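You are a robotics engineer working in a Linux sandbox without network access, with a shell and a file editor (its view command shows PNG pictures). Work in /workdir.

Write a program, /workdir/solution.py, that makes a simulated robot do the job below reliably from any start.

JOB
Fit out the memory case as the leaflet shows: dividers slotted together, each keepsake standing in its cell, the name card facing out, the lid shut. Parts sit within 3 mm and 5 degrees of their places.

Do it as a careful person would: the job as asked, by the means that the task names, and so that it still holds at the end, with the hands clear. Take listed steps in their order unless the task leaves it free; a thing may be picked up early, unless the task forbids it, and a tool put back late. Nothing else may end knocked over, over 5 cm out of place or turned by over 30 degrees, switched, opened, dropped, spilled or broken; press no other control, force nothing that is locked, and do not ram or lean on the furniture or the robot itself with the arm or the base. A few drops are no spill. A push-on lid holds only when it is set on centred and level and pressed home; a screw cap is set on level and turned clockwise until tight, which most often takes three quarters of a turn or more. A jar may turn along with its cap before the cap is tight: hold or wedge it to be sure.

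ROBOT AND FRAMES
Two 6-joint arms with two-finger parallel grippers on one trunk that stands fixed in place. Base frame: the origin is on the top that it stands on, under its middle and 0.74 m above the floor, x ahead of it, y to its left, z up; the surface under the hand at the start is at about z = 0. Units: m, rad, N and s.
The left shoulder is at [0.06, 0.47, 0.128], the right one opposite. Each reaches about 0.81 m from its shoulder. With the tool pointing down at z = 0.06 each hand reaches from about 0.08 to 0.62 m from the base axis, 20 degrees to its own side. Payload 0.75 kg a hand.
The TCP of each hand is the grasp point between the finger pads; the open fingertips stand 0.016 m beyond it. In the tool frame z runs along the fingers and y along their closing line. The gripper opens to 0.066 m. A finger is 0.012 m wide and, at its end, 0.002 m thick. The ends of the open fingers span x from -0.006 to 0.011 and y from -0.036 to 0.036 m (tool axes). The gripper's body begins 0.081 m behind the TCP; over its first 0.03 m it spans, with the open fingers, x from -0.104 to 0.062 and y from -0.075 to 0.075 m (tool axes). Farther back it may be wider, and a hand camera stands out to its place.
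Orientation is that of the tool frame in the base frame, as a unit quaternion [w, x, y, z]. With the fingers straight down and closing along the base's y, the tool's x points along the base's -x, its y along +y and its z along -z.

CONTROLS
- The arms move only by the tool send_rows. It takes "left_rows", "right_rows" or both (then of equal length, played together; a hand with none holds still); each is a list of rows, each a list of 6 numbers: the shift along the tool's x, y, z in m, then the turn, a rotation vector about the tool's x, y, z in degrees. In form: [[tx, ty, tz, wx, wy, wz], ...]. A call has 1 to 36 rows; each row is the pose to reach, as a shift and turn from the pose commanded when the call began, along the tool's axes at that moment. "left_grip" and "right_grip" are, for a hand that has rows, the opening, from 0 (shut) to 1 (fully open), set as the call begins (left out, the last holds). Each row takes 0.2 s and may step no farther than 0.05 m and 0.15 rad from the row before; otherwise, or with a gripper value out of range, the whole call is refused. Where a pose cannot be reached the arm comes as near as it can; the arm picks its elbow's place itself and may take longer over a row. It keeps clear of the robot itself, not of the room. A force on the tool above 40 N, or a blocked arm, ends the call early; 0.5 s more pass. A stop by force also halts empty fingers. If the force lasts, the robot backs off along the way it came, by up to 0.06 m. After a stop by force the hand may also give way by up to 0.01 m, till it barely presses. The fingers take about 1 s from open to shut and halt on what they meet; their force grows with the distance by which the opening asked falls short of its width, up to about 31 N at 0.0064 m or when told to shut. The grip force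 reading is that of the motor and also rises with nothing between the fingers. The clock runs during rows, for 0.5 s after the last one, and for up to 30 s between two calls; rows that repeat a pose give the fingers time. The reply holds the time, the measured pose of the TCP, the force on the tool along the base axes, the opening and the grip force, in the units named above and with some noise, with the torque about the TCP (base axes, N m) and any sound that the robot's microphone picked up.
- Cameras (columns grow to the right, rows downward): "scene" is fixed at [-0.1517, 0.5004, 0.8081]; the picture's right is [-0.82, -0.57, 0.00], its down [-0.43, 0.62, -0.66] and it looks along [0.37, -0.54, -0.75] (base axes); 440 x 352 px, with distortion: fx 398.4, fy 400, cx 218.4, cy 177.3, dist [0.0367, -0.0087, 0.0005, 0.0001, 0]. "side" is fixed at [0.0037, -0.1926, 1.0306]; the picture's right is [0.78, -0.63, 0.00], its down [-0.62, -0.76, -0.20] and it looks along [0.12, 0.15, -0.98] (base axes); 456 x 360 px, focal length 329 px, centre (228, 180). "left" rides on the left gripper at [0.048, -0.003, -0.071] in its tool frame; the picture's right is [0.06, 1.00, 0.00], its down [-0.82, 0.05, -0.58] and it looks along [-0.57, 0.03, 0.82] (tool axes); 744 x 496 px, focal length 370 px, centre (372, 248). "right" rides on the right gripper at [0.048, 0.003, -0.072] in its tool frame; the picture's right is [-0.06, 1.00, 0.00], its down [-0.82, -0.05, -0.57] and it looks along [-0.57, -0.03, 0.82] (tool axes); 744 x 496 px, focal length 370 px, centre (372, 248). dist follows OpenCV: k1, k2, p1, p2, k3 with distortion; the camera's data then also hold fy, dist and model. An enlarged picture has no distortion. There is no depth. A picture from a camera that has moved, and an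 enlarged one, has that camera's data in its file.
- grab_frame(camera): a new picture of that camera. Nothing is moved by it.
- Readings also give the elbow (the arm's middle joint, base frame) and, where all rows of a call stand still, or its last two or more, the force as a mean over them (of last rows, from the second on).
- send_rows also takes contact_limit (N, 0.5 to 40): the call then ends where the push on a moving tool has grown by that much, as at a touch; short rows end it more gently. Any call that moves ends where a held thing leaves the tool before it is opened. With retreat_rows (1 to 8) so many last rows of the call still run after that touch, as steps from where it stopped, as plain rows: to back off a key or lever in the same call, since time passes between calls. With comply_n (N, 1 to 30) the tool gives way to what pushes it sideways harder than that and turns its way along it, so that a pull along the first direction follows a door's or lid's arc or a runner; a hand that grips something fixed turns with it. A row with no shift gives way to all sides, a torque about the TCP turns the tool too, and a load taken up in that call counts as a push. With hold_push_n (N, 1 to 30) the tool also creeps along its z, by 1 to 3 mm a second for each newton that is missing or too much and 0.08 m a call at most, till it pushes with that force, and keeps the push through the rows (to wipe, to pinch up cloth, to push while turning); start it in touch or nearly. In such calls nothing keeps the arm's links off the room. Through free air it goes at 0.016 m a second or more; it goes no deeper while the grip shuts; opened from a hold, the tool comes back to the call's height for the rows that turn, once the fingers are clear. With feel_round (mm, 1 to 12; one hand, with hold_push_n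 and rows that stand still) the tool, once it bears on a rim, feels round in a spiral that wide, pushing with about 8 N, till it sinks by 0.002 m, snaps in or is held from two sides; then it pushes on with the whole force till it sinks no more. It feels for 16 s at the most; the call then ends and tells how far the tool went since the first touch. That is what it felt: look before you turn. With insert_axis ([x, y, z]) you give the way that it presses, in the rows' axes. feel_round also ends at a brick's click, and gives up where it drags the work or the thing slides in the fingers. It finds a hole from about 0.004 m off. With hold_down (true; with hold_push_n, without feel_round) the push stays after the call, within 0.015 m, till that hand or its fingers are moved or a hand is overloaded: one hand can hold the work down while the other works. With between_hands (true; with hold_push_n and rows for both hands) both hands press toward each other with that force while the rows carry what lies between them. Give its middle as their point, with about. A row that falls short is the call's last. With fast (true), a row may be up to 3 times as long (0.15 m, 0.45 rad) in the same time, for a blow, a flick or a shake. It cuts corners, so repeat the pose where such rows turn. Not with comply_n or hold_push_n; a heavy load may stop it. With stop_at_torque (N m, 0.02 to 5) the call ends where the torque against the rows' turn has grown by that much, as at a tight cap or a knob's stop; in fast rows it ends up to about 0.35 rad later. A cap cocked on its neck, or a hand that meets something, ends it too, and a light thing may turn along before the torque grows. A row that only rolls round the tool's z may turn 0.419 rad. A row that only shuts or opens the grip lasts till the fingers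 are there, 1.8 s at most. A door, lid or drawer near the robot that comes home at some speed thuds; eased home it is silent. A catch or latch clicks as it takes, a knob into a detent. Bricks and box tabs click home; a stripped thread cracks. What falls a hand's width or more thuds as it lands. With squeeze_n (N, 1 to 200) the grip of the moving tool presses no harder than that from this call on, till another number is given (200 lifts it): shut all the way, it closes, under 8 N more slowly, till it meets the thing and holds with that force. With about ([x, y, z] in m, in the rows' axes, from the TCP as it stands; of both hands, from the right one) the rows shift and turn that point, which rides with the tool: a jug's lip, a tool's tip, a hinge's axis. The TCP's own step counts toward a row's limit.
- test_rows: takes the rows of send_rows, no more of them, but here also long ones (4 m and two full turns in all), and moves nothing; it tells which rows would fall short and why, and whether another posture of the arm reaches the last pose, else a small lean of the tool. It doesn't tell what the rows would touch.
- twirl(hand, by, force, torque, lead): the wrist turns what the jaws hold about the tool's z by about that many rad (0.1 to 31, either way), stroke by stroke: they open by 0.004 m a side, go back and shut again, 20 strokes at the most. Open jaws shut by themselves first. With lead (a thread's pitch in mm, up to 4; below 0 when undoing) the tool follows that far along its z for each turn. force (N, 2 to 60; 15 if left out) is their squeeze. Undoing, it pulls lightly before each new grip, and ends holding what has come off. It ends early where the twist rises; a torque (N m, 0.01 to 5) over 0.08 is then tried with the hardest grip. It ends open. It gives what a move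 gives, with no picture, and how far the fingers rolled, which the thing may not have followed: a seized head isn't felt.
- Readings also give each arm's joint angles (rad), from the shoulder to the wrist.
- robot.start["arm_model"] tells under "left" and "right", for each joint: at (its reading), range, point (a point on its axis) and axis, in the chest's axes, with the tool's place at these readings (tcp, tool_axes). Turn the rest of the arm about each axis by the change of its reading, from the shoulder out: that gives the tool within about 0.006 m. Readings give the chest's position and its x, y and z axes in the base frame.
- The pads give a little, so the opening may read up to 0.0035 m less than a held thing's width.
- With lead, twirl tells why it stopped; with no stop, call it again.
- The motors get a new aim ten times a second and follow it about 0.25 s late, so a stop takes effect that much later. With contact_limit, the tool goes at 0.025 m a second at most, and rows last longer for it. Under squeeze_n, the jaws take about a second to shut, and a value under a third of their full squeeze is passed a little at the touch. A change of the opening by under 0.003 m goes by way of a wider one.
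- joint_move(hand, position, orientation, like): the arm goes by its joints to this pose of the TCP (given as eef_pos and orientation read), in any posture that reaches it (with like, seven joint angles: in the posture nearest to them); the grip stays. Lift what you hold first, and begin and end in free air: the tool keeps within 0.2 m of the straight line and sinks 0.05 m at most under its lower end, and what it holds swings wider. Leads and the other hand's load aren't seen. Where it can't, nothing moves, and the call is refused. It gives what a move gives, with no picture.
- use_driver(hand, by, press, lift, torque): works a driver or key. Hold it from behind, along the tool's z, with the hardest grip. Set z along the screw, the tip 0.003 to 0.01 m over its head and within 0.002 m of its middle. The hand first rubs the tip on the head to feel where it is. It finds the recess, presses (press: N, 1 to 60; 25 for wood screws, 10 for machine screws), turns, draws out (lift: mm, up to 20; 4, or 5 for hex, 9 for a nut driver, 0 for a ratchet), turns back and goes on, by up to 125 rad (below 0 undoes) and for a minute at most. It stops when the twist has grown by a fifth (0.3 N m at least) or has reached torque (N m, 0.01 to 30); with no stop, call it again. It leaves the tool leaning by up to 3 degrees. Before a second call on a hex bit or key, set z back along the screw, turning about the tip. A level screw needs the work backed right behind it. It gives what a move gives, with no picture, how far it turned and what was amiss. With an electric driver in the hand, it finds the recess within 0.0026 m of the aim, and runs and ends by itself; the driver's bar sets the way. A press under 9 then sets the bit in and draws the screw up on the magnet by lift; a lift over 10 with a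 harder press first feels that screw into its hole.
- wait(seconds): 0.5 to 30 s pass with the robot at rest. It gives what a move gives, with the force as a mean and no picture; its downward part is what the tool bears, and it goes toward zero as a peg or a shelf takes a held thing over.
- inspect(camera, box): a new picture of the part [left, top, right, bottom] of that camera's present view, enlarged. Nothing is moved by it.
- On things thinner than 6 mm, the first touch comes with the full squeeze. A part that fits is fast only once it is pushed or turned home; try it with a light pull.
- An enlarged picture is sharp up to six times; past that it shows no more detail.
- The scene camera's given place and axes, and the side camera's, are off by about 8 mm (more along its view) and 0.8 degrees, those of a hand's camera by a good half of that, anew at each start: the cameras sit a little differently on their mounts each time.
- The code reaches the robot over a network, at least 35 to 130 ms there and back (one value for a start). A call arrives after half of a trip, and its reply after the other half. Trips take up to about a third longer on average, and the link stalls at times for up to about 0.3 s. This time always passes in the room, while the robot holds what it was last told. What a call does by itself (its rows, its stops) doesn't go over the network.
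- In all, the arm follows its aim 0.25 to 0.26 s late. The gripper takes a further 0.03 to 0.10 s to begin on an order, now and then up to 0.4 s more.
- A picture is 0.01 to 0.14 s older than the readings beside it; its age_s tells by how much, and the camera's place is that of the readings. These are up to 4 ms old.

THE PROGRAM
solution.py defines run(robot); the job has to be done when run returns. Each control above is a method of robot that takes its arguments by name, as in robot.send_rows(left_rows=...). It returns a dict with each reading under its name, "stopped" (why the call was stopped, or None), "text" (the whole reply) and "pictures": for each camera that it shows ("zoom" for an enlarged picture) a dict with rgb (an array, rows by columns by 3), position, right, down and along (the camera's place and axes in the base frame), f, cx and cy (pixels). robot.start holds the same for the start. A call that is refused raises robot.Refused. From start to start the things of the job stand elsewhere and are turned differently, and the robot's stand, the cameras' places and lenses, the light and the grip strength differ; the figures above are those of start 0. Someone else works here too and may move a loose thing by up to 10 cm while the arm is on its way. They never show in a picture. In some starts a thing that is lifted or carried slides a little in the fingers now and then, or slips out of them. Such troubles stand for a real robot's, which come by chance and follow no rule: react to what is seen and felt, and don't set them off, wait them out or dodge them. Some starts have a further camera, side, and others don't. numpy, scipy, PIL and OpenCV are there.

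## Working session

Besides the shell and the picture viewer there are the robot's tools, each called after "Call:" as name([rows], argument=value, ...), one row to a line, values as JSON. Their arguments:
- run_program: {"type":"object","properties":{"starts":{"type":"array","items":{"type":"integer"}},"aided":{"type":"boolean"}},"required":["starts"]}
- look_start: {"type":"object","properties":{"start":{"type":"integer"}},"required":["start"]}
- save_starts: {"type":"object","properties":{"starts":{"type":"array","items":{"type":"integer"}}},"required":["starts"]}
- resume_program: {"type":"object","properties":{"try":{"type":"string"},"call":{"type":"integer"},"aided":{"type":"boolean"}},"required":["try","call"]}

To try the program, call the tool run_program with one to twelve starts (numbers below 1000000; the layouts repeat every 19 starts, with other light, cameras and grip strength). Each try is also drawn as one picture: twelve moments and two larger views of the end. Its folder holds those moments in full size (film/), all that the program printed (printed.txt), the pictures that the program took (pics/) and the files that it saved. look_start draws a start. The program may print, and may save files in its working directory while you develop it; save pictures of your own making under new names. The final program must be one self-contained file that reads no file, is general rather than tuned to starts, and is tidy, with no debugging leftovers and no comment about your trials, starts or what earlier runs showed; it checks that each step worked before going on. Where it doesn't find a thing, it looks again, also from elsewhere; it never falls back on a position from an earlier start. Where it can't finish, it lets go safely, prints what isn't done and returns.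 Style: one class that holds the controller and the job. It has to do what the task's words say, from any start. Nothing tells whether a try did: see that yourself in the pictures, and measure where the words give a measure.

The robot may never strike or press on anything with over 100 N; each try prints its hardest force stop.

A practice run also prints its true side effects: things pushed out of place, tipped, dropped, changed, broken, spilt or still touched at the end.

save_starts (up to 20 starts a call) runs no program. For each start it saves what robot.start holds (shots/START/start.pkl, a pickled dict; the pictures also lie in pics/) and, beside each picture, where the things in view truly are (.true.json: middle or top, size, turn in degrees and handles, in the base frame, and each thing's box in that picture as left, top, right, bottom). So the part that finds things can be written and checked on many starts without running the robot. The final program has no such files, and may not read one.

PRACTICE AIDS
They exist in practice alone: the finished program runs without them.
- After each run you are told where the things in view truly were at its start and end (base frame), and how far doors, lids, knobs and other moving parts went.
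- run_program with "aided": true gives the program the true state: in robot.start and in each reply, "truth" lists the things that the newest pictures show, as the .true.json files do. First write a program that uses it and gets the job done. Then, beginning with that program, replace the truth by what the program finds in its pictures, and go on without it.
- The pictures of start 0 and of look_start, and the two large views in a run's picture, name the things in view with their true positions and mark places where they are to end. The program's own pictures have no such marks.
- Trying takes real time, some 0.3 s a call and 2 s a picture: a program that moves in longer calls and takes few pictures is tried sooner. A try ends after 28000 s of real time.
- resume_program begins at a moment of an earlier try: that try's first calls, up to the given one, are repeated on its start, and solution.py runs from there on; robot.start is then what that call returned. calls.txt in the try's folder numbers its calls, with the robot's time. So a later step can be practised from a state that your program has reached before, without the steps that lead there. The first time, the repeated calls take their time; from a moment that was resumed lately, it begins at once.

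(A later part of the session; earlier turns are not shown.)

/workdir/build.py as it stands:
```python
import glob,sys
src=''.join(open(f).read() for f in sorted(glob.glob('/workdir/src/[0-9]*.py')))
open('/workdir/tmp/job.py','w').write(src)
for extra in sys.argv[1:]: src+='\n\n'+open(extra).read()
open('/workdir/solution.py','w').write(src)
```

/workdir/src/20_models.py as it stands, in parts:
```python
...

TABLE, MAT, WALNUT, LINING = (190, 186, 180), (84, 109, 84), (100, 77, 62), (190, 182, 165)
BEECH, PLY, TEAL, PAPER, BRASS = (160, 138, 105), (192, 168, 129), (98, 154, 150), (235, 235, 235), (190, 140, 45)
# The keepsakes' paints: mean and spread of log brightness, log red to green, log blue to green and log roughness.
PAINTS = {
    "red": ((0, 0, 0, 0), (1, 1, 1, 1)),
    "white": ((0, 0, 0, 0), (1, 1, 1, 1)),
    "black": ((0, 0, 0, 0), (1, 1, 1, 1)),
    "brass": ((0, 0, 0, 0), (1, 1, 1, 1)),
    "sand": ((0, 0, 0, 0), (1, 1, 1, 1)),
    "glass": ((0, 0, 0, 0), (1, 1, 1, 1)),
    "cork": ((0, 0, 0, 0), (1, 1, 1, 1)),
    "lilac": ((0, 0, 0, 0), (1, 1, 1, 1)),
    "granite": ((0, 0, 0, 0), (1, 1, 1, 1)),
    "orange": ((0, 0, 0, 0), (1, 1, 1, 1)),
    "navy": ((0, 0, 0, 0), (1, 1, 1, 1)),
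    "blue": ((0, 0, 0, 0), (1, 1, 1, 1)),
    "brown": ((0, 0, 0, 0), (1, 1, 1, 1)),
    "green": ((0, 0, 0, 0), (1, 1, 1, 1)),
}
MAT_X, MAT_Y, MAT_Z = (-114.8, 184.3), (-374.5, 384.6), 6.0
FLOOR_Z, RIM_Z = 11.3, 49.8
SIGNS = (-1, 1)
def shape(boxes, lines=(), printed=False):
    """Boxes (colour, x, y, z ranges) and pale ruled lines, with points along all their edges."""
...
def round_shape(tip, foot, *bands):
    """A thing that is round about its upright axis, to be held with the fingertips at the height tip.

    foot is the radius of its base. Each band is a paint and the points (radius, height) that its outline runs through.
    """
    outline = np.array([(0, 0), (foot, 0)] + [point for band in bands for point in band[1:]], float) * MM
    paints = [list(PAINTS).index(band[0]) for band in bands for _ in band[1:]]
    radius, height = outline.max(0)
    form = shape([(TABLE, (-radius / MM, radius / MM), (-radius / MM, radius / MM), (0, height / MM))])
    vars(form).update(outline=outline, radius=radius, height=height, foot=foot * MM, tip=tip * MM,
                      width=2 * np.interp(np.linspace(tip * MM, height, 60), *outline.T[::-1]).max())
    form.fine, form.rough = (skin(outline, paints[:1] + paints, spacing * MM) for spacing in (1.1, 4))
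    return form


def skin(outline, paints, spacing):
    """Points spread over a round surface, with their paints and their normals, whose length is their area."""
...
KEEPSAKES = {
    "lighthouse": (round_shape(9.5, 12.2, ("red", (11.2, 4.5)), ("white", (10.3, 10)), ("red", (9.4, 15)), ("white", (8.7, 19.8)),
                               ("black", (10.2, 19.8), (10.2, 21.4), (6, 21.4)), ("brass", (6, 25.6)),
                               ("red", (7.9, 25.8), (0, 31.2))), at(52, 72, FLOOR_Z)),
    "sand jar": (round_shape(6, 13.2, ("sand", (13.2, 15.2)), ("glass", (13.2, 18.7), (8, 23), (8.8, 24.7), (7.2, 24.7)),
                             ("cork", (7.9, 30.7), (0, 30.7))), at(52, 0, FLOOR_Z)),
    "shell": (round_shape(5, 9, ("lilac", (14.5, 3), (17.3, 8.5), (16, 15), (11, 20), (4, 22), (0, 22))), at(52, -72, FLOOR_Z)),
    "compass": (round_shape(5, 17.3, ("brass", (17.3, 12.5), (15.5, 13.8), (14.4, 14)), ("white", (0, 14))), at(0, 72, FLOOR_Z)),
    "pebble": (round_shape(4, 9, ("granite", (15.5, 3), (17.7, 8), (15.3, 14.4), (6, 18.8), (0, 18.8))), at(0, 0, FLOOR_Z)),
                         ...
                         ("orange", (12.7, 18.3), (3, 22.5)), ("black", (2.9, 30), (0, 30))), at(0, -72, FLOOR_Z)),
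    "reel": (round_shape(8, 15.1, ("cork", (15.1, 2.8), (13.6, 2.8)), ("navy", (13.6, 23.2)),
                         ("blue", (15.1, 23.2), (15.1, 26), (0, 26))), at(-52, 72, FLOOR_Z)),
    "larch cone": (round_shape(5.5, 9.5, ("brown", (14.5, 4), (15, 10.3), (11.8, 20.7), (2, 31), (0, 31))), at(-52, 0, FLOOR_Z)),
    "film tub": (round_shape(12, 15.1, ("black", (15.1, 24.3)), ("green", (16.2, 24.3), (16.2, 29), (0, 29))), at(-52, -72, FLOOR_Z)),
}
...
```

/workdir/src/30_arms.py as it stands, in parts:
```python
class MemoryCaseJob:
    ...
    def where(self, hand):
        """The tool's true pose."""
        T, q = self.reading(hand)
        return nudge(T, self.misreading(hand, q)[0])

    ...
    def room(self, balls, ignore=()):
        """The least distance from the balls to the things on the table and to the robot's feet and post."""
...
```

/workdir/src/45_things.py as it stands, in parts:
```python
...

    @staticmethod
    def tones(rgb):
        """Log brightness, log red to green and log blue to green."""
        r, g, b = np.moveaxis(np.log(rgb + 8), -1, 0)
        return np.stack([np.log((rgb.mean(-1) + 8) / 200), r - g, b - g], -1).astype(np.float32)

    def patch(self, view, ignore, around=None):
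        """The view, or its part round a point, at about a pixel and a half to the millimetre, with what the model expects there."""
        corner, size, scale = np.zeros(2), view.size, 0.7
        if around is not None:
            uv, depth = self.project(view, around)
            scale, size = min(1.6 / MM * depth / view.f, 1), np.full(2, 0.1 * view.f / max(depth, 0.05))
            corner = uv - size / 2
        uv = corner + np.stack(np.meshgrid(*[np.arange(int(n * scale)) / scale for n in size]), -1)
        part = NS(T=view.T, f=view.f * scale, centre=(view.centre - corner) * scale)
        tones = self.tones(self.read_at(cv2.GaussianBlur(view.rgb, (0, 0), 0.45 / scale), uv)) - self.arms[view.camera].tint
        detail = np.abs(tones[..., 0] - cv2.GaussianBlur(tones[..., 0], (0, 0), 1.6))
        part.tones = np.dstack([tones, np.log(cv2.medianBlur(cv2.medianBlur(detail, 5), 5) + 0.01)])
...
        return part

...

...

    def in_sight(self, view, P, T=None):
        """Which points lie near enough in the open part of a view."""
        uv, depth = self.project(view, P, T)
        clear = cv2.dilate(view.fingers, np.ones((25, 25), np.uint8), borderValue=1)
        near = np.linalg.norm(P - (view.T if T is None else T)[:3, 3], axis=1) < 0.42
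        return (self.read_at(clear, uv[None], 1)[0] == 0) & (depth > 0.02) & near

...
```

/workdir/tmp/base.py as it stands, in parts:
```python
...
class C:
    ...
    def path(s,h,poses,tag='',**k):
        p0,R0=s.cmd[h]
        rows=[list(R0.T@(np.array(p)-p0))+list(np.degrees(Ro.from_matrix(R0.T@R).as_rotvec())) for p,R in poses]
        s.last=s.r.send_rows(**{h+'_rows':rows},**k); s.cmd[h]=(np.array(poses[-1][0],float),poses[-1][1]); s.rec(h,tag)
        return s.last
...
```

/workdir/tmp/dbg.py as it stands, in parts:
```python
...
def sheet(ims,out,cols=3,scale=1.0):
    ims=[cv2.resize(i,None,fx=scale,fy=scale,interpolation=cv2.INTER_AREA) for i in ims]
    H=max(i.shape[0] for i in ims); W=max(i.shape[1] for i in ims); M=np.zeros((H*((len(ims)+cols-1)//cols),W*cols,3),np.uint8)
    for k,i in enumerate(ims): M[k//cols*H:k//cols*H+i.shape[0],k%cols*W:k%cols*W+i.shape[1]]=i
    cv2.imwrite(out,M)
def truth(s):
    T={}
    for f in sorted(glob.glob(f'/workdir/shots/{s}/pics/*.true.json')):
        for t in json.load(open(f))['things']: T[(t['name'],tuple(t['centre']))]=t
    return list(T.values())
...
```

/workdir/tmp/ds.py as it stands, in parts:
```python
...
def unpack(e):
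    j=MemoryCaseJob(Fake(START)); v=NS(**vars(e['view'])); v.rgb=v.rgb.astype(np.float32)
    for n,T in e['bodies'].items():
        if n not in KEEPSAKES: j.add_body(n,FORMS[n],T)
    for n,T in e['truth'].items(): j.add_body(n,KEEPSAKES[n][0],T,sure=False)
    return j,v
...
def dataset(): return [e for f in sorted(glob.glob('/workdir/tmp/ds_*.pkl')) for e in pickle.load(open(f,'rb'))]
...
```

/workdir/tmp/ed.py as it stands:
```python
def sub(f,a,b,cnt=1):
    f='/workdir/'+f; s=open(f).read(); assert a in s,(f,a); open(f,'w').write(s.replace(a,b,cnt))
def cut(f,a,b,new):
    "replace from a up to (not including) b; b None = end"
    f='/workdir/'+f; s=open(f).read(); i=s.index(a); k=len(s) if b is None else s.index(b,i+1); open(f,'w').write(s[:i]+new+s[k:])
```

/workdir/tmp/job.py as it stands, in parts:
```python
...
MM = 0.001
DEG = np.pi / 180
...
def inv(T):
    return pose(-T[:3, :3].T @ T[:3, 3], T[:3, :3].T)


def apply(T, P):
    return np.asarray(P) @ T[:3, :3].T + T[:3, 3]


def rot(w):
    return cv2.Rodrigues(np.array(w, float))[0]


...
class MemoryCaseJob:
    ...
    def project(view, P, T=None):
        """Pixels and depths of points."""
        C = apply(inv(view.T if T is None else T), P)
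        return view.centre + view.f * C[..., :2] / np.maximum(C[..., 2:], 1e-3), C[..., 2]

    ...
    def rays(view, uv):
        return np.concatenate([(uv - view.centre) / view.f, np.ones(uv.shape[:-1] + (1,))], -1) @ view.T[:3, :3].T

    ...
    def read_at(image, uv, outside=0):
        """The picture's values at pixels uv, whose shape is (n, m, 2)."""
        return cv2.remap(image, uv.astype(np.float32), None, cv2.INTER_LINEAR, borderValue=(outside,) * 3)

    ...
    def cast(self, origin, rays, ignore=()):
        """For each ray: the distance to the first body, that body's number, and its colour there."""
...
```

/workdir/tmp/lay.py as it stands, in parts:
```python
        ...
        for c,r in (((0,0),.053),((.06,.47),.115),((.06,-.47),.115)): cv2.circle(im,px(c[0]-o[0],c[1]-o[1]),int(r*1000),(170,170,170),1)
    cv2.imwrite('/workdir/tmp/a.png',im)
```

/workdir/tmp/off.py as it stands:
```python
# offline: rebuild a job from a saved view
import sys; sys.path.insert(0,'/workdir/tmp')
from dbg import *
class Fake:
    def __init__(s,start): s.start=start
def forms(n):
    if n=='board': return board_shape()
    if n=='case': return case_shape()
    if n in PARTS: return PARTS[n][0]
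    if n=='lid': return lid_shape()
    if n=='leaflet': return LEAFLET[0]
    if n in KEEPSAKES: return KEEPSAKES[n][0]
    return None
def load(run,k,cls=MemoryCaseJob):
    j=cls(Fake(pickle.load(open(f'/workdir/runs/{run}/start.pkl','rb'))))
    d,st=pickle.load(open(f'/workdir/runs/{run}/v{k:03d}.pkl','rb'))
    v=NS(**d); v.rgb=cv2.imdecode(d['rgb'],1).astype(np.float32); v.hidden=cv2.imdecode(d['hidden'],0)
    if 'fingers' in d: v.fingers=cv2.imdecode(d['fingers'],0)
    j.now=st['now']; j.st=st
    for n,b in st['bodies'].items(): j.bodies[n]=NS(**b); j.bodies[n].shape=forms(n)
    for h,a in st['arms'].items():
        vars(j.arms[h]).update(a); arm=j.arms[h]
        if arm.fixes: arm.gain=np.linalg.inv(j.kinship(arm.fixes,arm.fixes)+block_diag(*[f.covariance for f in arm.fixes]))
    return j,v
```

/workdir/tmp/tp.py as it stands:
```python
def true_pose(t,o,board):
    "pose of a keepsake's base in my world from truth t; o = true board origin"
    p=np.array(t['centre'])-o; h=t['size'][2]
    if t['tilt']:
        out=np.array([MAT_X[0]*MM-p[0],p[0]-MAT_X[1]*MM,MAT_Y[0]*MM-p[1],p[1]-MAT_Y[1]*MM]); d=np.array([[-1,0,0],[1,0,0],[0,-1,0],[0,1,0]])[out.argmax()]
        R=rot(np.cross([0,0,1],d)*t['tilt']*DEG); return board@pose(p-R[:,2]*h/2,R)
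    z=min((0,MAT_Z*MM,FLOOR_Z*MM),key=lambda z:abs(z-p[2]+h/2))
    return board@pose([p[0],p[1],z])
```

```bash
cd /workdir; python3 - <<'E'
import sys; sys.path.insert(0,'tmp')
from ed import *
sub('src/20_models.py','(190, 186, 182), (72, 112, 72), (105, 74, 58), (190, 182, 160)','(190, 186, 180), (84, 109, 84), (100, 77, 62), (190, 182, 165)')
sub('src/20_models.py','(165, 135, 100), (195, 165, 120), (88, 155, 158)','(160, 138, 105), (192, 168, 129), (98, 154, 150)')
sub('src/45_things.py','''        depth, _, colour = self.cast(view.T[:3, 3], self.rays(view, uv).reshape(-1, 3), ignore)
        part.expected = self.tones(colour).reshape(tones.shape)
        part.depth = np.where(self.read_at(view.fingers, uv, 1) == 0, depth.reshape(uv.shape[:2]), 0).astype(np.float32)
        return part
''','''        rays = self.rays(view, uv[::2, ::2] + 0.5 / scale)
        depth, _, colour = self.cast(view.T[:3, 3], rays.reshape(-1, 3), ignore)
        model = np.c_[self.tones(colour), np.minimum(depth, 9)].astype(np.float32).reshape(*rays.shape[:2], 4)
        model = model.repeat(2, 0).repeat(2, 1)[:len(uv), :uv.shape[1]]
        part.expected, part.depth = model[..., :3], model[..., 3] * (self.read_at(view.fingers, uv, 1) == 0)
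        return part

    def white_balance(self, view):
        """Learns a camera's colour cast and brightness from the mat."""
        part = self.patch(view, [])
        mat = (np.abs(part.expected - self.tones(np.array(MAT))).max(2) < 0.01) & (part.depth > 0)
        self.arms[view.camera].tint += np.median((part.tones[..., :3] - part.expected)[mat], axis=0)

    def showing(self, part, surface, poses, outline=None):
        """For each pose: the pixels of a surface's points and how much area each one shows, if nothing were in the way and in fact."""
        R, p = poses[:, :3, :3], poses[:, None, :3, 3]
        sight = (part.T[:3, 3] - p) @ R - surface.points
        sight /= np.linalg.norm(sight, axis=2, keepdims=True)
        area = np.maximum((sight * surface.normals).sum(2), 0) / MM ** 2
        if outline is not None:
            Q = surface.points + sight.mean(0) * np.array([1, 2, 4, 6, 9, 13])[:, None, None] * MM
            area *= (np.linalg.norm(Q[..., :2], axis=2) > np.interp(Q[..., 2], *outline.T[::-1], 0, 0) - 0.2 * MM).all(0)
        uv, depth = self.project(part, surface.points @ R.transpose(0, 2, 1) + p)
        behind = cv2.remap(part.depth, uv.astype(np.float32), None, cv2.INTER_NEAREST)
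        return uv, area, area * (behind > depth - 3 * MM)
''')
E
python3 build.py
cat > tmp/t13.py <<'E'
# per-paint statistics from true poses
from ds import *
D=dataset(); TINT={}
for e in D:
    if e['tag'][:2] not in TINT:
        j,v=unpack(e); j.white_balance(v); TINT[e['tag'][:2]]=j.arms[v.camera].tint
pickle.dump(TINT,open('/workdir/tmp/tint.pkl','wb'))
X={}
for e in D:
    j,v=unpack(e); j.arms[v.camera].tint=TINT[e['tag'][:2]]
    things=dict(e['truth']); things.update(getattr(v,'held',{}))
    for n,T in things.items():
        f=KEEPSAKES[n][0]; c=apply(T,[0,0,f.height/2]); uv,d=j.project(v,c)
        if d<.03 or np.linalg.norm(c-v.T[:3,3])>.42 or (uv<0).any() or (uv>v.size).any(): continue
        p=j.patch(v,[n],c); uv,a0,a=j.showing(p,f.fine,T[None],f.outline)
        if a.sum()<.5*a0.sum(): continue
        t=j.read_at(p.tones,uv)[0]; a=a[0]*(a[0]>.45*np.linalg.norm(f.fine.normals,axis=1)/MM**2)
        hid=j.read_at(cv2.dilate(p.depth.__eq__(0).astype(np.uint8),np.ones((5,5))),uv,1)[0]>0
        for k in np.unique(f.fine.paint):
            m=(f.fine.paint==k)&(a>0)&~hid
            if m.sum()>10: X.setdefault((list(PAINTS)[k],n),[]).append((t[m],a[m],d))
pickle.dump(X,open('/workdir/tmp/paints.pkl','wb'))
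for k,x in sorted(X.items()):
    t=np.vstack([y[0] for y in x]); q=np.percentile(t,[16,50,84],axis=0)
    near=[y[0][:,3] for y in x if y[2]<.2]; far=[y[0][:,3] for y in x if y[2]>.28]
    print(k,len(x),'med',q[1].round(2),'lo',(q[1]-q[0]).round(2),'hi',(q[2]-q[1]).round(2),'tex near/far',[round(float(np.median(np.concatenate(z))),2) for z in (near,far) if z])
E
cd tmp; export OMP_NUM_THREADS=1 OPENBLAS_NUM_THREADS=1; time python3 t13.py
```

```text
('black', 'buoy') 46 med [-1.12  0.2  -0.08 -2.28] lo [0.37 0.16 0.23 0.43] hi [0.18 0.25 0.12 0.36] tex near/far [-3.19, -2.21]
('black', 'film tub') 27 med [-2.07 -0.23 -0.24 -3.  ] lo [0.16 0.12 0.11 0.73] hi [0.4  0.08 0.08 0.91] tex near/far [-3.58, -2.9]
('black', 'lighthouse') 45 med [-1.06  0.19 -0.03 -2.36] lo [0.45 0.15 0.06 0.77] hi [0.38 0.65 0.05 0.53] tex near/far [-2.49, -1.95]
('blue', 'reel') 42 med [-0.54 -0.37  0.48 -4.1 ] lo [0.23 0.04 0.05 0.26] hi [0.12 0.05 0.03 1.11] tex near/far [-4.28, -3.96]
('brass', 'compass') 38 med [-0.58  0.14 -0.46 -2.46] lo [0.67 0.16 0.24 0.48] hi [0.36 0.07 0.23 0.47] tex near/far [-2.33, -2.5]
('brass', 'lighthouse') 20 med [-0.77  0.51 -0.27 -2.31] lo [0.51 0.33 0.22 0.68] hi [0.29 0.26 0.19 0.37] tex near/far [-2.16, -2.4]
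('brown', 'larch cone') 30 med [-1.25  0.27 -0.31 -2.75] lo [0.24 0.05 0.07 0.32] hi [0.18 0.03 0.08 0.29] tex near/far [-2.93, -2.7]
('cork', 'reel') 44 med [-0.83  0.08 -0.13 -2.52] lo [0.32 0.08 0.09 0.47] hi [0.27 0.04 0.09 0.48] tex near/far [-2.29, -2.6]
('cork', 'sand jar') 38 med [-0.42  0.25 -0.35 -3.83] lo [0.19 0.04 0.03 0.51] hi [0.12 0.02 0.05 1.47] tex near/far [-3.84, -3.44]
('glass', 'sand jar') 38 med [-0.31 -0.08 -0.03 -2.9 ] lo [0.32 0.02 0.05 0.77] hi [0.18 0.07 0.02 0.53] tex near/far [-3.11, -2.71]
('granite', 'pebble') 49 med [-0.27  0.01 -0.01 -2.66] lo [0.43 0.02 0.03 0.43] hi [0.19 0.02 0.02 0.38] tex near/far [-2.86, -2.62]
('green', 'film tub') 42 med [-0.59 -0.5  -0.41 -4.05] lo [0.18 0.06 0.04 0.29] hi [0.08 0.06 0.05 1.22] tex near/far [-4.28, -4.05]
('lilac', 'shell') 70 med [-0.25  0.09  0.11 -2.81] lo [0.37 0.04 0.05 0.32] hi [0.18 0.03 0.04 0.35] tex near/far [-2.81, -2.79]
('navy', 'reel') 23 med [-1.24 -0.2   0.33 -3.16] lo [0.35 0.11 0.08 0.33] hi [0.2  0.09 0.08 0.58] tex near/far [-3.25, -3.1]
('orange', 'buoy') 47 med [-0.56  0.57 -0.63 -3.29] lo [0.2  0.09 0.1  0.8 ] hi [0.14 0.03 0.18 0.89] tex near/far [-3.97, -3.15]
('red', 'lighthouse') 45 med [-0.75  0.86 -0.07 -2.84] lo [0.44 0.44 0.03 1.22] hi [0.25 0.13 0.03 1.06] tex near/far [-3.18, -2.28]
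('sand', 'sand jar') 21 med [-0.92  0.07 -0.25 -2.6 ] lo [0.25 0.06 0.08 0.34] hi [0.26 0.05 0.07 0.33] tex near/far [-2.47, -2.6]
('white', 'buoy') 47 med [-0.47  0.16 -0.1  -2.33] lo [0.21 0.08 0.09 0.41] hi [0.19 0.08 0.04 0.5 ] tex near/far [-2.11, -2.35]
('white', 'compass') 38 med [ 0.02  0.04 -0.04 -2.95] lo [0.18 0.01 0.02 1.17] hi [0.11 0.03 0.01 0.77] tex near/far [-3.21, -2.84]
('white', 'lighthouse') 30 med [-0.53  0.06 -0.04 -1.91] lo [0.4  0.03 0.04 0.4 ] hi [0.44 0.1  0.02 0.35] tex near/far [-1.9, -1.9]
real	0m52.365s
user	0m48.830s
sys	0m2.942s
```

```bash
cd /workdir; python3 - <<'E'
import sys; sys.path.insert(0,'tmp')
from ed import *
cut('src/20_models.py','PAINTS = {','MAT_X, MAT_Y, MAT_Z =','''PAINTS = {
    "red": ((-0.7, 0.9, -0.07, -3.2), (0.45, 0.18, 0.06, 1.2)),
    "white": ((-0.2, 0.05, -0.04, -2.6), (0.35, 0.06, 0.04, 1.2)),
    "black": ((-1.35, 0.05, -0.03, -2.6), (0.4, 0.15, 0.1, 0.9)),
    "brass": ((-0.65, 0.17, -0.52, -2.5), (0.55, 0.13, 0.22, 0.7)),
    "sand": ((-0.85, 0.09, -0.24, -2.6), (0.35, 0.06, 0.08, 0.45)),
    "glass": ((-0.35, -0.08, -0.03, -3.0), (0.35, 0.035, 0.04, 0.8)),
    "cork": ((-0.45, 0.25, -0.35, -3.6), (0.3, 0.05, 0.06, 1.1)),
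    "lilac": ((-0.35, 0.09, 0.11, -2.8), (0.4, 0.045, 0.05, 0.45)),
    "granite": ((-0.35, 0.01, -0.01, -2.65), (0.4, 0.03, 0.03, 0.45)),
    "orange": ((-0.6, 0.57, -0.64, -3.4), (0.3, 0.08, 0.12, 1.0)),
    "navy": ((-1.3, -0.21, 0.35, -3.2), (0.35, 0.1, 0.09, 0.6)),
    "blue": ((-0.58, -0.37, 0.48, -3.9), (0.3, 0.06, 0.06, 1.0)),
    "brown": ((-1.3, 0.27, -0.31, -2.75), (0.35, 0.06, 0.08, 0.4)),
    "pine": ((-2.0, -0.22, -0.22, -3.1), (0.35, 0.12, 0.1, 0.9)),
    "green": ((-0.62, -0.5, -0.41, -3.8), (0.3, 0.07, 0.06, 1.0)),
}
''')
sub('src/20_models.py','("cork", (15.1, 2.8), (13.6, 2.8))','("sand", (15.1, 2.8), (13.6, 2.8))')
sub('src/20_models.py','("black", (15.1, 24.3))','("pine", (15.1, 24.3))')
sub('src/20_models.py','''    return form


def skin''','''    form.leaning = np.array([leaning(form.fine.points, tilt * DEG) for tilt in range(42, -1, -1)])
    return form


def leaning(points, tilt):
    """How far out from the mat's edge, and how high, a thing's base is when it rests on that edge with this tilt."""
    x, _, z = (points @ rot([0, tilt, 0]).T).T
    return -x[z - z.min() < MAT_Z * MM].min(), -z.min(), tilt


def skin''')
cut('src/45_things.py','    def showing','    def in_sight','''    @staticmethod
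    def weigh_paints(part, paints):
        """Adds to a patch, for each of the paints, the log odds that a pixel shows it and not what the model expects."""
        def density(off, width):
            return 0.025 / np.prod(width, -1) * (1 + ((off / width) ** 2).sum(-1) / 6) ** -5
        plain = 0
        for move in ((0, 0), (2, 0), (-2, 0), (0, 2), (0, -2)):
            off = part.tones - np.dstack([np.roll(part.expected, move, (0, 1)) - [0.1, 0, 0], np.full(part.depth.shape, -3.8)])
            hue = 0.04 + 0.025 * np.maximum(-part.tones[..., 0], 0)
            plain = np.maximum(plain, density(off, np.dstack([np.where(off[..., 0] < 0, 0.6, 0.35), hue, hue, 0.7 + 0 * hue])))
        part.odds = {k: np.clip(np.log((density(part.tones - mean, np.array(width)) + 0.2) / (plain + 0.2)), -3, 3).astype(np.float32)
                     for k, (mean, width) in enumerate(PAINTS.values()) if k in paints}

    def likeness(self, part, form, poses, fine=True):
        """For each pose of a keepsake: its paints' odds summed over the area that shows, that area, and the area with nothing in the way."""
        surface, R, p = form.fine if fine else form.rough, poses[:, :3, :3], poses[:, None, :3, 3]
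        sight = (part.T[:3, 3] - p) @ R - surface.points
        sight /= np.linalg.norm(sight, axis=2, keepdims=True)
        area = np.maximum(np.einsum("nmk,mk->nm", sight, surface.normals), 0) / MM ** 2
        if fine:
            Q = surface.points + sight.mean(0) * np.array([1, 2, 4, 6, 9, 13])[:, None, None] * MM
            area *= (np.linalg.norm(Q[..., :2], axis=2) > np.interp(Q[..., 2], *form.outline.T[::-1], 0, 0) - 0.2 * MM).all(0)
        uv, depth = self.project(part, surface.points @ R.transpose(0, 2, 1) + p)
        shown = area * (cv2.remap(part.depth, uv.astype(np.float32), None, cv2.INTER_NEAREST) > depth - 3 * MM)
        total = sum((self.read_at(part.odds[k], uv[:, surface.paint == k]) * shown[:, surface.paint == k]).sum(1)
                    for k in set(surface.paint))
        return total, shown.sum(1), area.sum(1)

    def standing(self, form, X):
        """Poses of a keepsake that stands at x, y on the board. Right at the mat's edge it leans if the third number is positive."""
        x, y = X[:, :2].T / MM
        out = np.array([MAT_X[0] - x, x - MAT_X[1], MAT_Y[0] - y, y - MAT_Y[1]])
        off_mat = out.max(0) > np.where(X[:, 2] > 0, -5, 3)
        z, tilt = (np.interp(out.max(0) * MM, form.leaning[:, 0], form.leaning[:, k]) for k in (1, 2))
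        axis = np.array([[0, -1, 0], [0, 1, 0], [1, 0, 0], [-1, 0, 0]])[out.argmax(0)]
        poses = np.tile(np.eye(4), (len(X), 1, 1))
        poses[:, :3, :3] = Rotation.from_rotvec(axis * (tilt * off_mat)[:, None]).as_matrix()
        poses[:, :3, 3] = np.c_[X[:, :2], np.where(off_mat, z, np.where((abs(x) < 80) & (abs(y) < 110), FLOOR_Z, MAT_Z) * MM)]
        return self.bodies["board"].T @ poses

    def fit_keepsake(self, view, name, poses_of, mean, width):
        """Searches round mean for the numbers whose pose fits the picture best."""
        form = KEEPSAKES[name][0]
        part = self.patch(view, [name], apply(poses_of(np.array([mean]))[0], [0, 0, form.height / 2]))
        self.weigh_paints(part, form.fine.paint)
        for step in range(8):
            X = mean + self.random.standard_normal((300 if step < 2 else 50, len(mean))) * width
            elite = X[np.argsort(-self.likeness(part, form, poses_of(X), step >= 2)[0])[:8]]
            mean, width = elite.mean(0), 1.1 * elite.std(0) + 0.3 * np.array(width)
        T = poses_of(mean[None])
        total, shown, whole = (value[0] for value in self.likeness(part, form, T))
        return NS(T=T[0], total=total, quality=total / max(shown, 1), share=shown / max(whole, 1))

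    def fit_standing(self, view, name, near, width):
        start = np.r_[apply(inv(self.bodies["board"].T), near)[:2], 0]
        return self.fit_keepsake(view, name, lambda X: self.standing(KEEPSAKES[name][0], X), start, [width, width, 1])

    def spot(self, view, names):
        """Finds those of the named keepsakes that the view shows, and returns their names."""
        part, found = self.patch(view, names), {}
        self.weigh_paints(part, np.concatenate([KEEPSAKES[name][0].fine.paint for name in names]))
        X = np.array(np.meshgrid(np.arange(-330, 380, 5), np.arange(-560, 560, 5), 1)).reshape(3, -1).T * MM
        for name in names:
            form = KEEPSAKES[name][0]
            poses = self.standing(form, X)
            hint = cv2.GaussianBlur(np.max([part.odds[k] for k in set(form.fine.paint)], 0) * (part.depth > 0), (0, 0), 4)
            uv = self.project(part, poses[:, :3, 3] + [0, 0, form.height / 2])[0]
            poses = poses[np.argsort(-self.read_at(hint, uv.reshape(2, -1, 2), -3).ravel())[:1500]]
            total = self.likeness(part, form, poses, fine=False)[0]
            if total.max() > 150:
                found[name] = self.fit_standing(view, name, poses[total.argmax(), :3, 3], 4 * MM)
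        return found

''')
E
python3 build.py
cat > tmp/t14.py <<'E'
from ds import *
D=dataset(); TINT=pickle.load(open('/workdir/tmp/tint.pkl','rb')); part=int(sys.argv[1]); out=[]
for i,e in enumerate(D):
    if i%2!=part: continue
    j,v=unpack(e); j.arms[v.camera].tint=TINT[e['tag'][:2]]
    if getattr(v,'held',{}): continue
    for n in KEEPSAKES: j.bodies.pop(n,None)
    t0=time.time(); F=j.spot(v,list(KEEPSAKES)); dt=time.time()-t0
    for n in KEEPSAKES:
        T=e['truth'].get(n); f=KEEPSAKES[n][0]; vis=False; rng=0
        if T is not None:
            c=apply(T,[0,0,f.height*.6]); eye=v.T[:3,3]; vis=bool(j.in_sight(v,c[None])[0] and j.cast(eye,(c-eye)[None])[0][0]>.98); rng=np.linalg.norm(c-eye)
        out.append((i,e['tag'],n,vis,rng,T,F.get(n),dt))
pickle.dump(out,open(f'/workdir/tmp/det{part}.pkl','wb'))
E
cat > tmp/t15.py <<'E'
from ds import *
R=sum([pickle.load(open(f'/workdir/tmp/det{p}.pkl','rb')) for p in (0,1)],[])
print('time',np.mean([r[7] for r in R]))
for n,(f,_) in KEEPSAKES.items():
    good=[];bad=[];miss=[];err=[];near=[]
    for i,tag,m,vis,rng,T,F,dt in R:
        if m!=n: continue
        d=None if F is None or T is None else (apply(F.T,[0,0,f.height/2])-apply(T,[0,0,f.height/2]))*1000
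        if d is not None and np.linalg.norm(d)<10:
            if F.share>.5: good.append(F.quality); (near if rng<.2 else err).append(np.r_[d[:2],np.arccos(min(F.T[:3,2]@T[:3,2],1))/DEG])
        else:
            if vis: miss.append(i)
            if F is not None and F.share>.5: bad.append((round(float(F.quality),2),i))
    rms=lambda e:np.sqrt((np.array(e)**2).mean(0)).round(2) if len(e) else None
    print(n,'n',len(good),'q min',np.sort(good)[:4].round(2),'med',np.median(good).round(2),'| false',sorted(bad)[::-1][:5],'| missed',miss,'| far',rms(err),'near',len(near),rms(near))
E
cd tmp; export OMP_NUM_THREADS=1 OPENBLAS_NUM_THREADS=1; time (python3 t14.py 0 & python3 t14.py 1; wait); python3 t15.py
```

```text
time 2.2188473471279804
lighthouse n 39 q min [1.03 1.14 1.17 1.19] med 1.37 | false [(0.85, 138), (0.84, 90), (0.83, 127), (0.7, 112), (0.69, 149)] | missed [52, 51] | far [0.46 0.28 1.46] near 12 [0.53 0.53 0.26]
sand jar n 37 q min [1.56 1.81 1.91 1.97] med 2.31 | false [(1.48, 133), (1.41, 121), (1.35, 84), (1.32, 20), (1.26, 96)] | missed [52, 51] | far [0.52 0.66 0.54] near 7 [0.74 0.22 0.  ]
shell n 67 q min [2.05 2.33 2.43 2.45] med 2.78 | false [(2.82, 52), (2.78, 29), (2.76, 155), (2.69, 51), (2.03, 146)] | missed [52, 29, 51, 155] | far [0.3  0.52 0.  ] near 5 [0.45 0.26 0.  ]
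compass n 27 q min [0.18 0.23 0.38 0.6 ] med 1.82 | false [(2.03, 107), (1.99, 144), (1.81, 52), (1.78, 146), (1.78, 109)] | missed [38, 44, 84, 126, 140, 144, 53, 55, 103, 107] | far [0.54 0.45 1.07] near 2 [0.41 0.22 0.  ]
pebble n 48 q min [1.07 1.58 1.85 2.13] med 2.79 | false [(1.82, 119), (1.6, 115), (1.6, 88), (1.59, 155), (1.54, 108)] | missed [] | far [0.53 0.62 1.47] near 5 [1.06 0.67 0.44]
buoy n 45 q min [1.33 1.58 1.6  1.64] med 2.14 | false [(1.69, 155), (0.53, 112), (0.52, 149), (0.52, 96), (0.51, 84)] | missed [155] | far [0.26 0.41 1.46] near 3 [0.49 0.5  0.  ]
reel n 43 q min [1.19 1.93 1.95 1.99] med 2.33 | false [(2.5, 52), (0.23, 142), (0.23, 129), (0.23, 92), (0.13, 155)] | missed [] | far [0.42 0.47 0.04] near 4 [0.61 0.26 0.  ]
larch cone n 29 q min [1.93 2.07 2.08 2.08] med 2.32 | false [(1.9, 61), (1.79, 4), (1.56, 6), (1.46, 0), (1.21, 1)] | missed [] | far [0.36 0.41 2.9 ] near 4 [0.19 0.32 0.  ]
film tub n 42 q min [1.36 1.42 1.43 1.54] med 2.19 | false [(2.25, 155)] | missed [20, 155] | far [0.52 0.42 0.  ] near 3 [0.42 0.71 0.  ]
real	2m45.996s
user	5m5.469s
sys	0m14.784s
```

```bash
cd /workdir; cat > tmp/t16.py <<'E'
from ds import *
D=dataset(); R=sum([pickle.load(open(f'/workdir/tmp/det{p}.pkl','rb')) for p in (0,1)],[]); ims=[]
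for a in sys.argv[1:]:
    i,n=a.split(':'); i=int(i); n=[k for k in KEEPSAKES if n in k][0]
    j,v=unpack(D[i]); r=[r for r in R if r[0]==i and r[2]==n][0]; im=v.rgb[...,::-1].astype(np.uint8).copy(); f=KEEPSAKES[n][0]
    for T,c in ((r[5],(0,255,0)),(r[6] and r[6].T,(0,0,255))):
        if T is not None: cv2.polylines(im,[cv2.convexHull(j.project(v,apply(T,f.fine.points))[0].astype(np.int32))],True,c,2)
    im=np.ascontiguousarray(im[::-1,::-1]); cv2.putText(im,f'{a} {D[i]["tag"]} q{r[6].quality if r[6] else 0:.1f} t{r[6].total if r[6] else 0:.0f}',(4,22),0,.7,(0,255,255),2); ims.append(im)
sheet(ims,'/workdir/tmp/a.png',4,.55)
E
cd tmp; python3 t16.py 52:shell 29:shell 155:shell 107:comp 144:comp 146:comp 109:comp 38:comp 44:comp 84:comp 126:comp 61:cone 4:cone 133:jar 119:peb 20:tub
```

```text
(no output)
```

View /workdir/tmp/a.png

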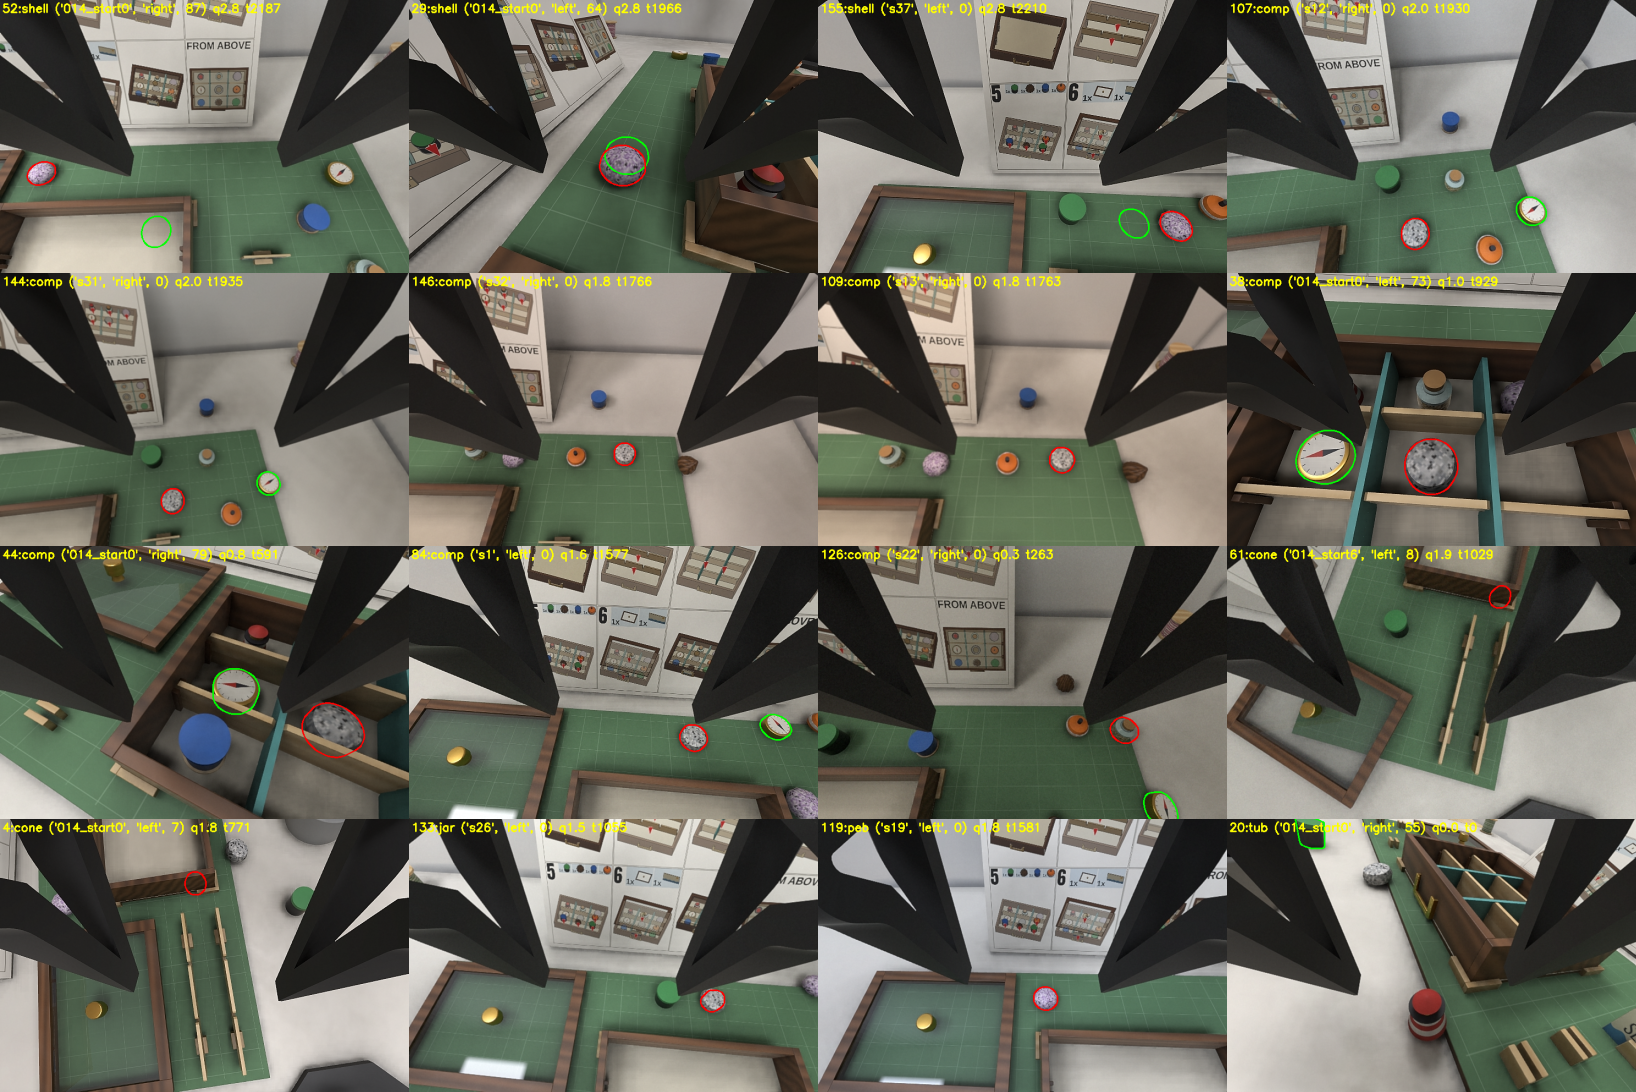

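```bash
cd /workdir; python3 - <<'E'
import sys; sys.path.insert(0,'tmp')
from ed import *
from dbg import truth
for s in range(19):
    a={t['name']:t['centre'] for t in truth(s) if 'divider' not in t['name']}; b={t['name']:t['centre'] for t in truth(s+19)}
    d={n:(a[n],b[n]) for n in a if n in b and max(abs(x-y) for x,y in zip(a[n],b[n]))>.002}
    if d: print(s,d)
sub('src/20_models.py','''    "black": (''','''    "dial": ((-0.02, 0.04, -0.04, -3.1), (0.22, 0.03, 0.03, 1.0)),
    "black": (''')
sub('src/20_models.py','("white", (0, 14))','("dial", (0, 14))')
sub('src/45_things.py','''    def weigh_paints(part, paints):
        """Adds to a patch, for each of the paints, the''','''    def paint_odds(part):
        """For each paint, the''')
cut('src/45_things.py','        part.odds = {','    def likeness','''        return [np.clip(np.log((density(part.tones - mean, np.array(width)) + 0.08) / (plain + 0.08)), -3, 3).astype(np.float32)
                for mean, width in PAINTS.values()]

''')
sub('src/45_things.py','np.full(part.depth.shape, -3.8)])','np.full(part.depth.shape, -3.6)])')
sub('src/45_things.py','0.7 + 0 * hue','0.8 + 0 * hue')
cut('src/45_things.py','    def fit_keepsake','    def in_sight','''    def fit_keepsake(self, view, name, poses_of, mean, width):
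        """Searches round mean for the numbers whose pose fits the picture best. None if that keepsake is not there."""
        form = KEEPSAKES[name][0]
        part = self.patch(view, [name], apply(poses_of(np.array([mean]))[0], [0, 0, form.height / 2]))
        part.odds = self.paint_odds(part)
        for step in range(8):
            X = mean + self.random.standard_normal((300 if step < 2 else 50, len(mean))) * width
            elite = X[np.argsort(-self.likeness(part, form, poses_of(X), step >= 2)[0])[:8]]
            mean, width = elite.mean(0), 1.1 * elite.std(0) + 0.3 * np.array(width)
        T = poses_of(mean[None])
        total, shown, whole = (value[0] for value in self.likeness(part, form, T))
        nearby = T.repeat(150, 0)
        nearby[:, :2, 3] += self.random.normal(0, 3 * MM, (150, 2))
        rival = max(self.likeness(part, other, nearby, False)[0].max() for other, _ in KEEPSAKES.values() if other is not form)
        return NS(T=T[0], total=total, quality=total / max(shown, 1), share=shown / max(whole, 1), rival=rival)

    def fit_standing(self, view, name, near, width):
        start = np.r_[apply(inv(self.bodies["board"].T), near)[:2], 0]
        return self.fit_keepsake(view, name, lambda X: self.standing(KEEPSAKES[name][0], X), start, [width, width, 1])

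    def spot(self, view, names):
        """Finds those of the named keepsakes that the view shows, and returns their names."""
        part, found = self.patch(view, names), {}
        part.odds = self.paint_odds(part)
        X = np.array(np.meshgrid(np.arange(-330, 380, 5), np.arange(-560, 560, 5), 1)).reshape(3, -1).T * MM
        for name in names:
            form = KEEPSAKES[name][0]
            poses = self.standing(form, X)
            hint = cv2.GaussianBlur(np.max([part.odds[k] for k in set(form.fine.paint)], 0) * (part.depth > 0), (0, 0), 4)
            uv = self.project(part, poses[:, :3, 3] + [0, 0, form.height / 2])[0]
            poses = poses[np.argsort(-self.read_at(hint, uv.reshape(2, -1, 2), -3).ravel())[:1500]]
            total = self.likeness(part, form, poses, fine=False)[0]
            for _ in range(4):
                near = poses[total.argmax(), :3, 3]
                if total.max() < 250:
                    break
                total[np.linalg.norm(poses[:, :3, 3] - near, axis=1) < 0.025] = 0
                fit = self.fit_standing(view, name, near, 4 * MM)
                if fit.total > fit.rival and fit.share > .5 and self.room(np.c_[apply(fit.T, [[0, 0, 0.012]]), form.radius - 7 * MM], [name, "board"]) > 0:
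                    found[name] = fit
                    break
        return found

''')
sub('tmp/t14.py',"    if getattr(v,'held',{}): continue","    if getattr(v,'held',{}) or i in (51,52,29,155): continue")
sub('tmp/t15.py',"good.append(F.quality);","good.append(F.quality); ratio.append(F.rival/F.total); tot.append(F.total);")
sub('tmp/t15.py',"good=[];","ratio=[];tot=[];good=[];")
sub('tmp/t15.py',"'| false'","'tot',np.sort(tot)[:2].round(),'rival',np.sort(ratio)[-2:].round(2),'| false'")
sub('tmp/t15.py',"bad.append((round(float(F.quality),2),i))","bad.append((round(float(F.quality),2),int(F.total),i))")
E
python3 build.py; cd tmp; export OMP_NUM_THREADS=1 OPENBLAS_NUM_THREADS=1; time (python3 t14.py 0 & python3 t14.py 1; wait); python3 t15.py
```

```text
time 2.729601450845705
lighthouse n 38 q min [1.3  1.31 1.34 1.35] med 1.66 tot [577. 603.] rival [0.24 0.36] | false [] | missed [47] | far [0.47 0.27 1.45] near 11 [0.57 0.48 0.32]
sand jar n 37 q min [1.42 1.83 1.86 1.92] med 2.39 tot [ 986. 1037.] rival [0.5  0.52] | false [(1.64, 672, 20), (1.44, 1141, 152), (1.41, 1126, 115), (1.24, 942, 129), (1.24, 753, 111)] | missed [] | far [0.45 0.65 0.55] near 7 [0.62 0.22 0.  ]
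shell n 68 q min [2.02 2.4  2.45 2.58] med 2.86 tot [834. 918.] rival [0.71 0.8 ] | false [(0.93, 714, 105), (0.8, 622, 152), (0.77, 585, 142)] | missed [] | far [0.31 0.48 0.  ] near 5 [0.42 0.23 0.  ]
compass n 40 q min [0.97 0.97 0.97 0.99] med 1.55 tot [726. 863.] rival [0.73 0.74] | false [(0.55, 474, 0)] | missed [] | far [0.57 0.48 0.93] near 4 [0.32 0.24 0.  ]
pebble n 48 q min [0.87 1.3  1.55 1.79] med 2.82 tot [ 626. 1000.] rival [0.8  0.86] | false [(0.9, 570, 48), (0.71, 427, 116), (0.62, 231, 32), (0.22, 85, 75)] | missed [] | far [0.51 0.66 1.13] near 5 [0.77 0.67 0.45]
buoy n 45 q min [1.53 1.78 1.78 1.87] med 2.38 tot [775. 907.] rival [0.29 0.5 ] | false [] | missed [] | far [0.23 0.4  1.66] near 3 [0.49 0.45 0.  ]
reel n 42 q min [2.01 2.02 2.1  2.11] med 2.49 tot [1843. 1854.] rival [0.12 0.13] | false [] | missed [] | far [0.43 0.41 0.05] near 4 [0.64 0.21 0.  ]
larch cone n 29 q min [2.01 2.02 2.03 2.08] med 2.38 tot [ 931. 1285.] rival [0.34 0.4 ] | false [(1.73, 1173, 1), (1.7, 1175, 0), (0.78, 532, 56)] | missed [] | far [0.34 0.4  2.62] near 4 [0.17 0.22 0.  ]
film tub n 42 q min [1.37 1.58 1.62 1.69] med 2.32 tot [ 933. 1120.] rival [0.33 0.35] | false [] | missed [20] | far [0.49 0.39 0.  ] near 3 [0.49 0.65 0.  ]
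real	3m16.113s
user	6m8.094s
sys	0m14.303s
```

```bash
cd /workdir/tmp; python3 t16.py 20:jar 152:jar 115:jar 129:jar 111:jar 105:shell 0:cone 56:cone 48:peb 116:peb 0:comp 47:ligh
```

```text
(no output)
```

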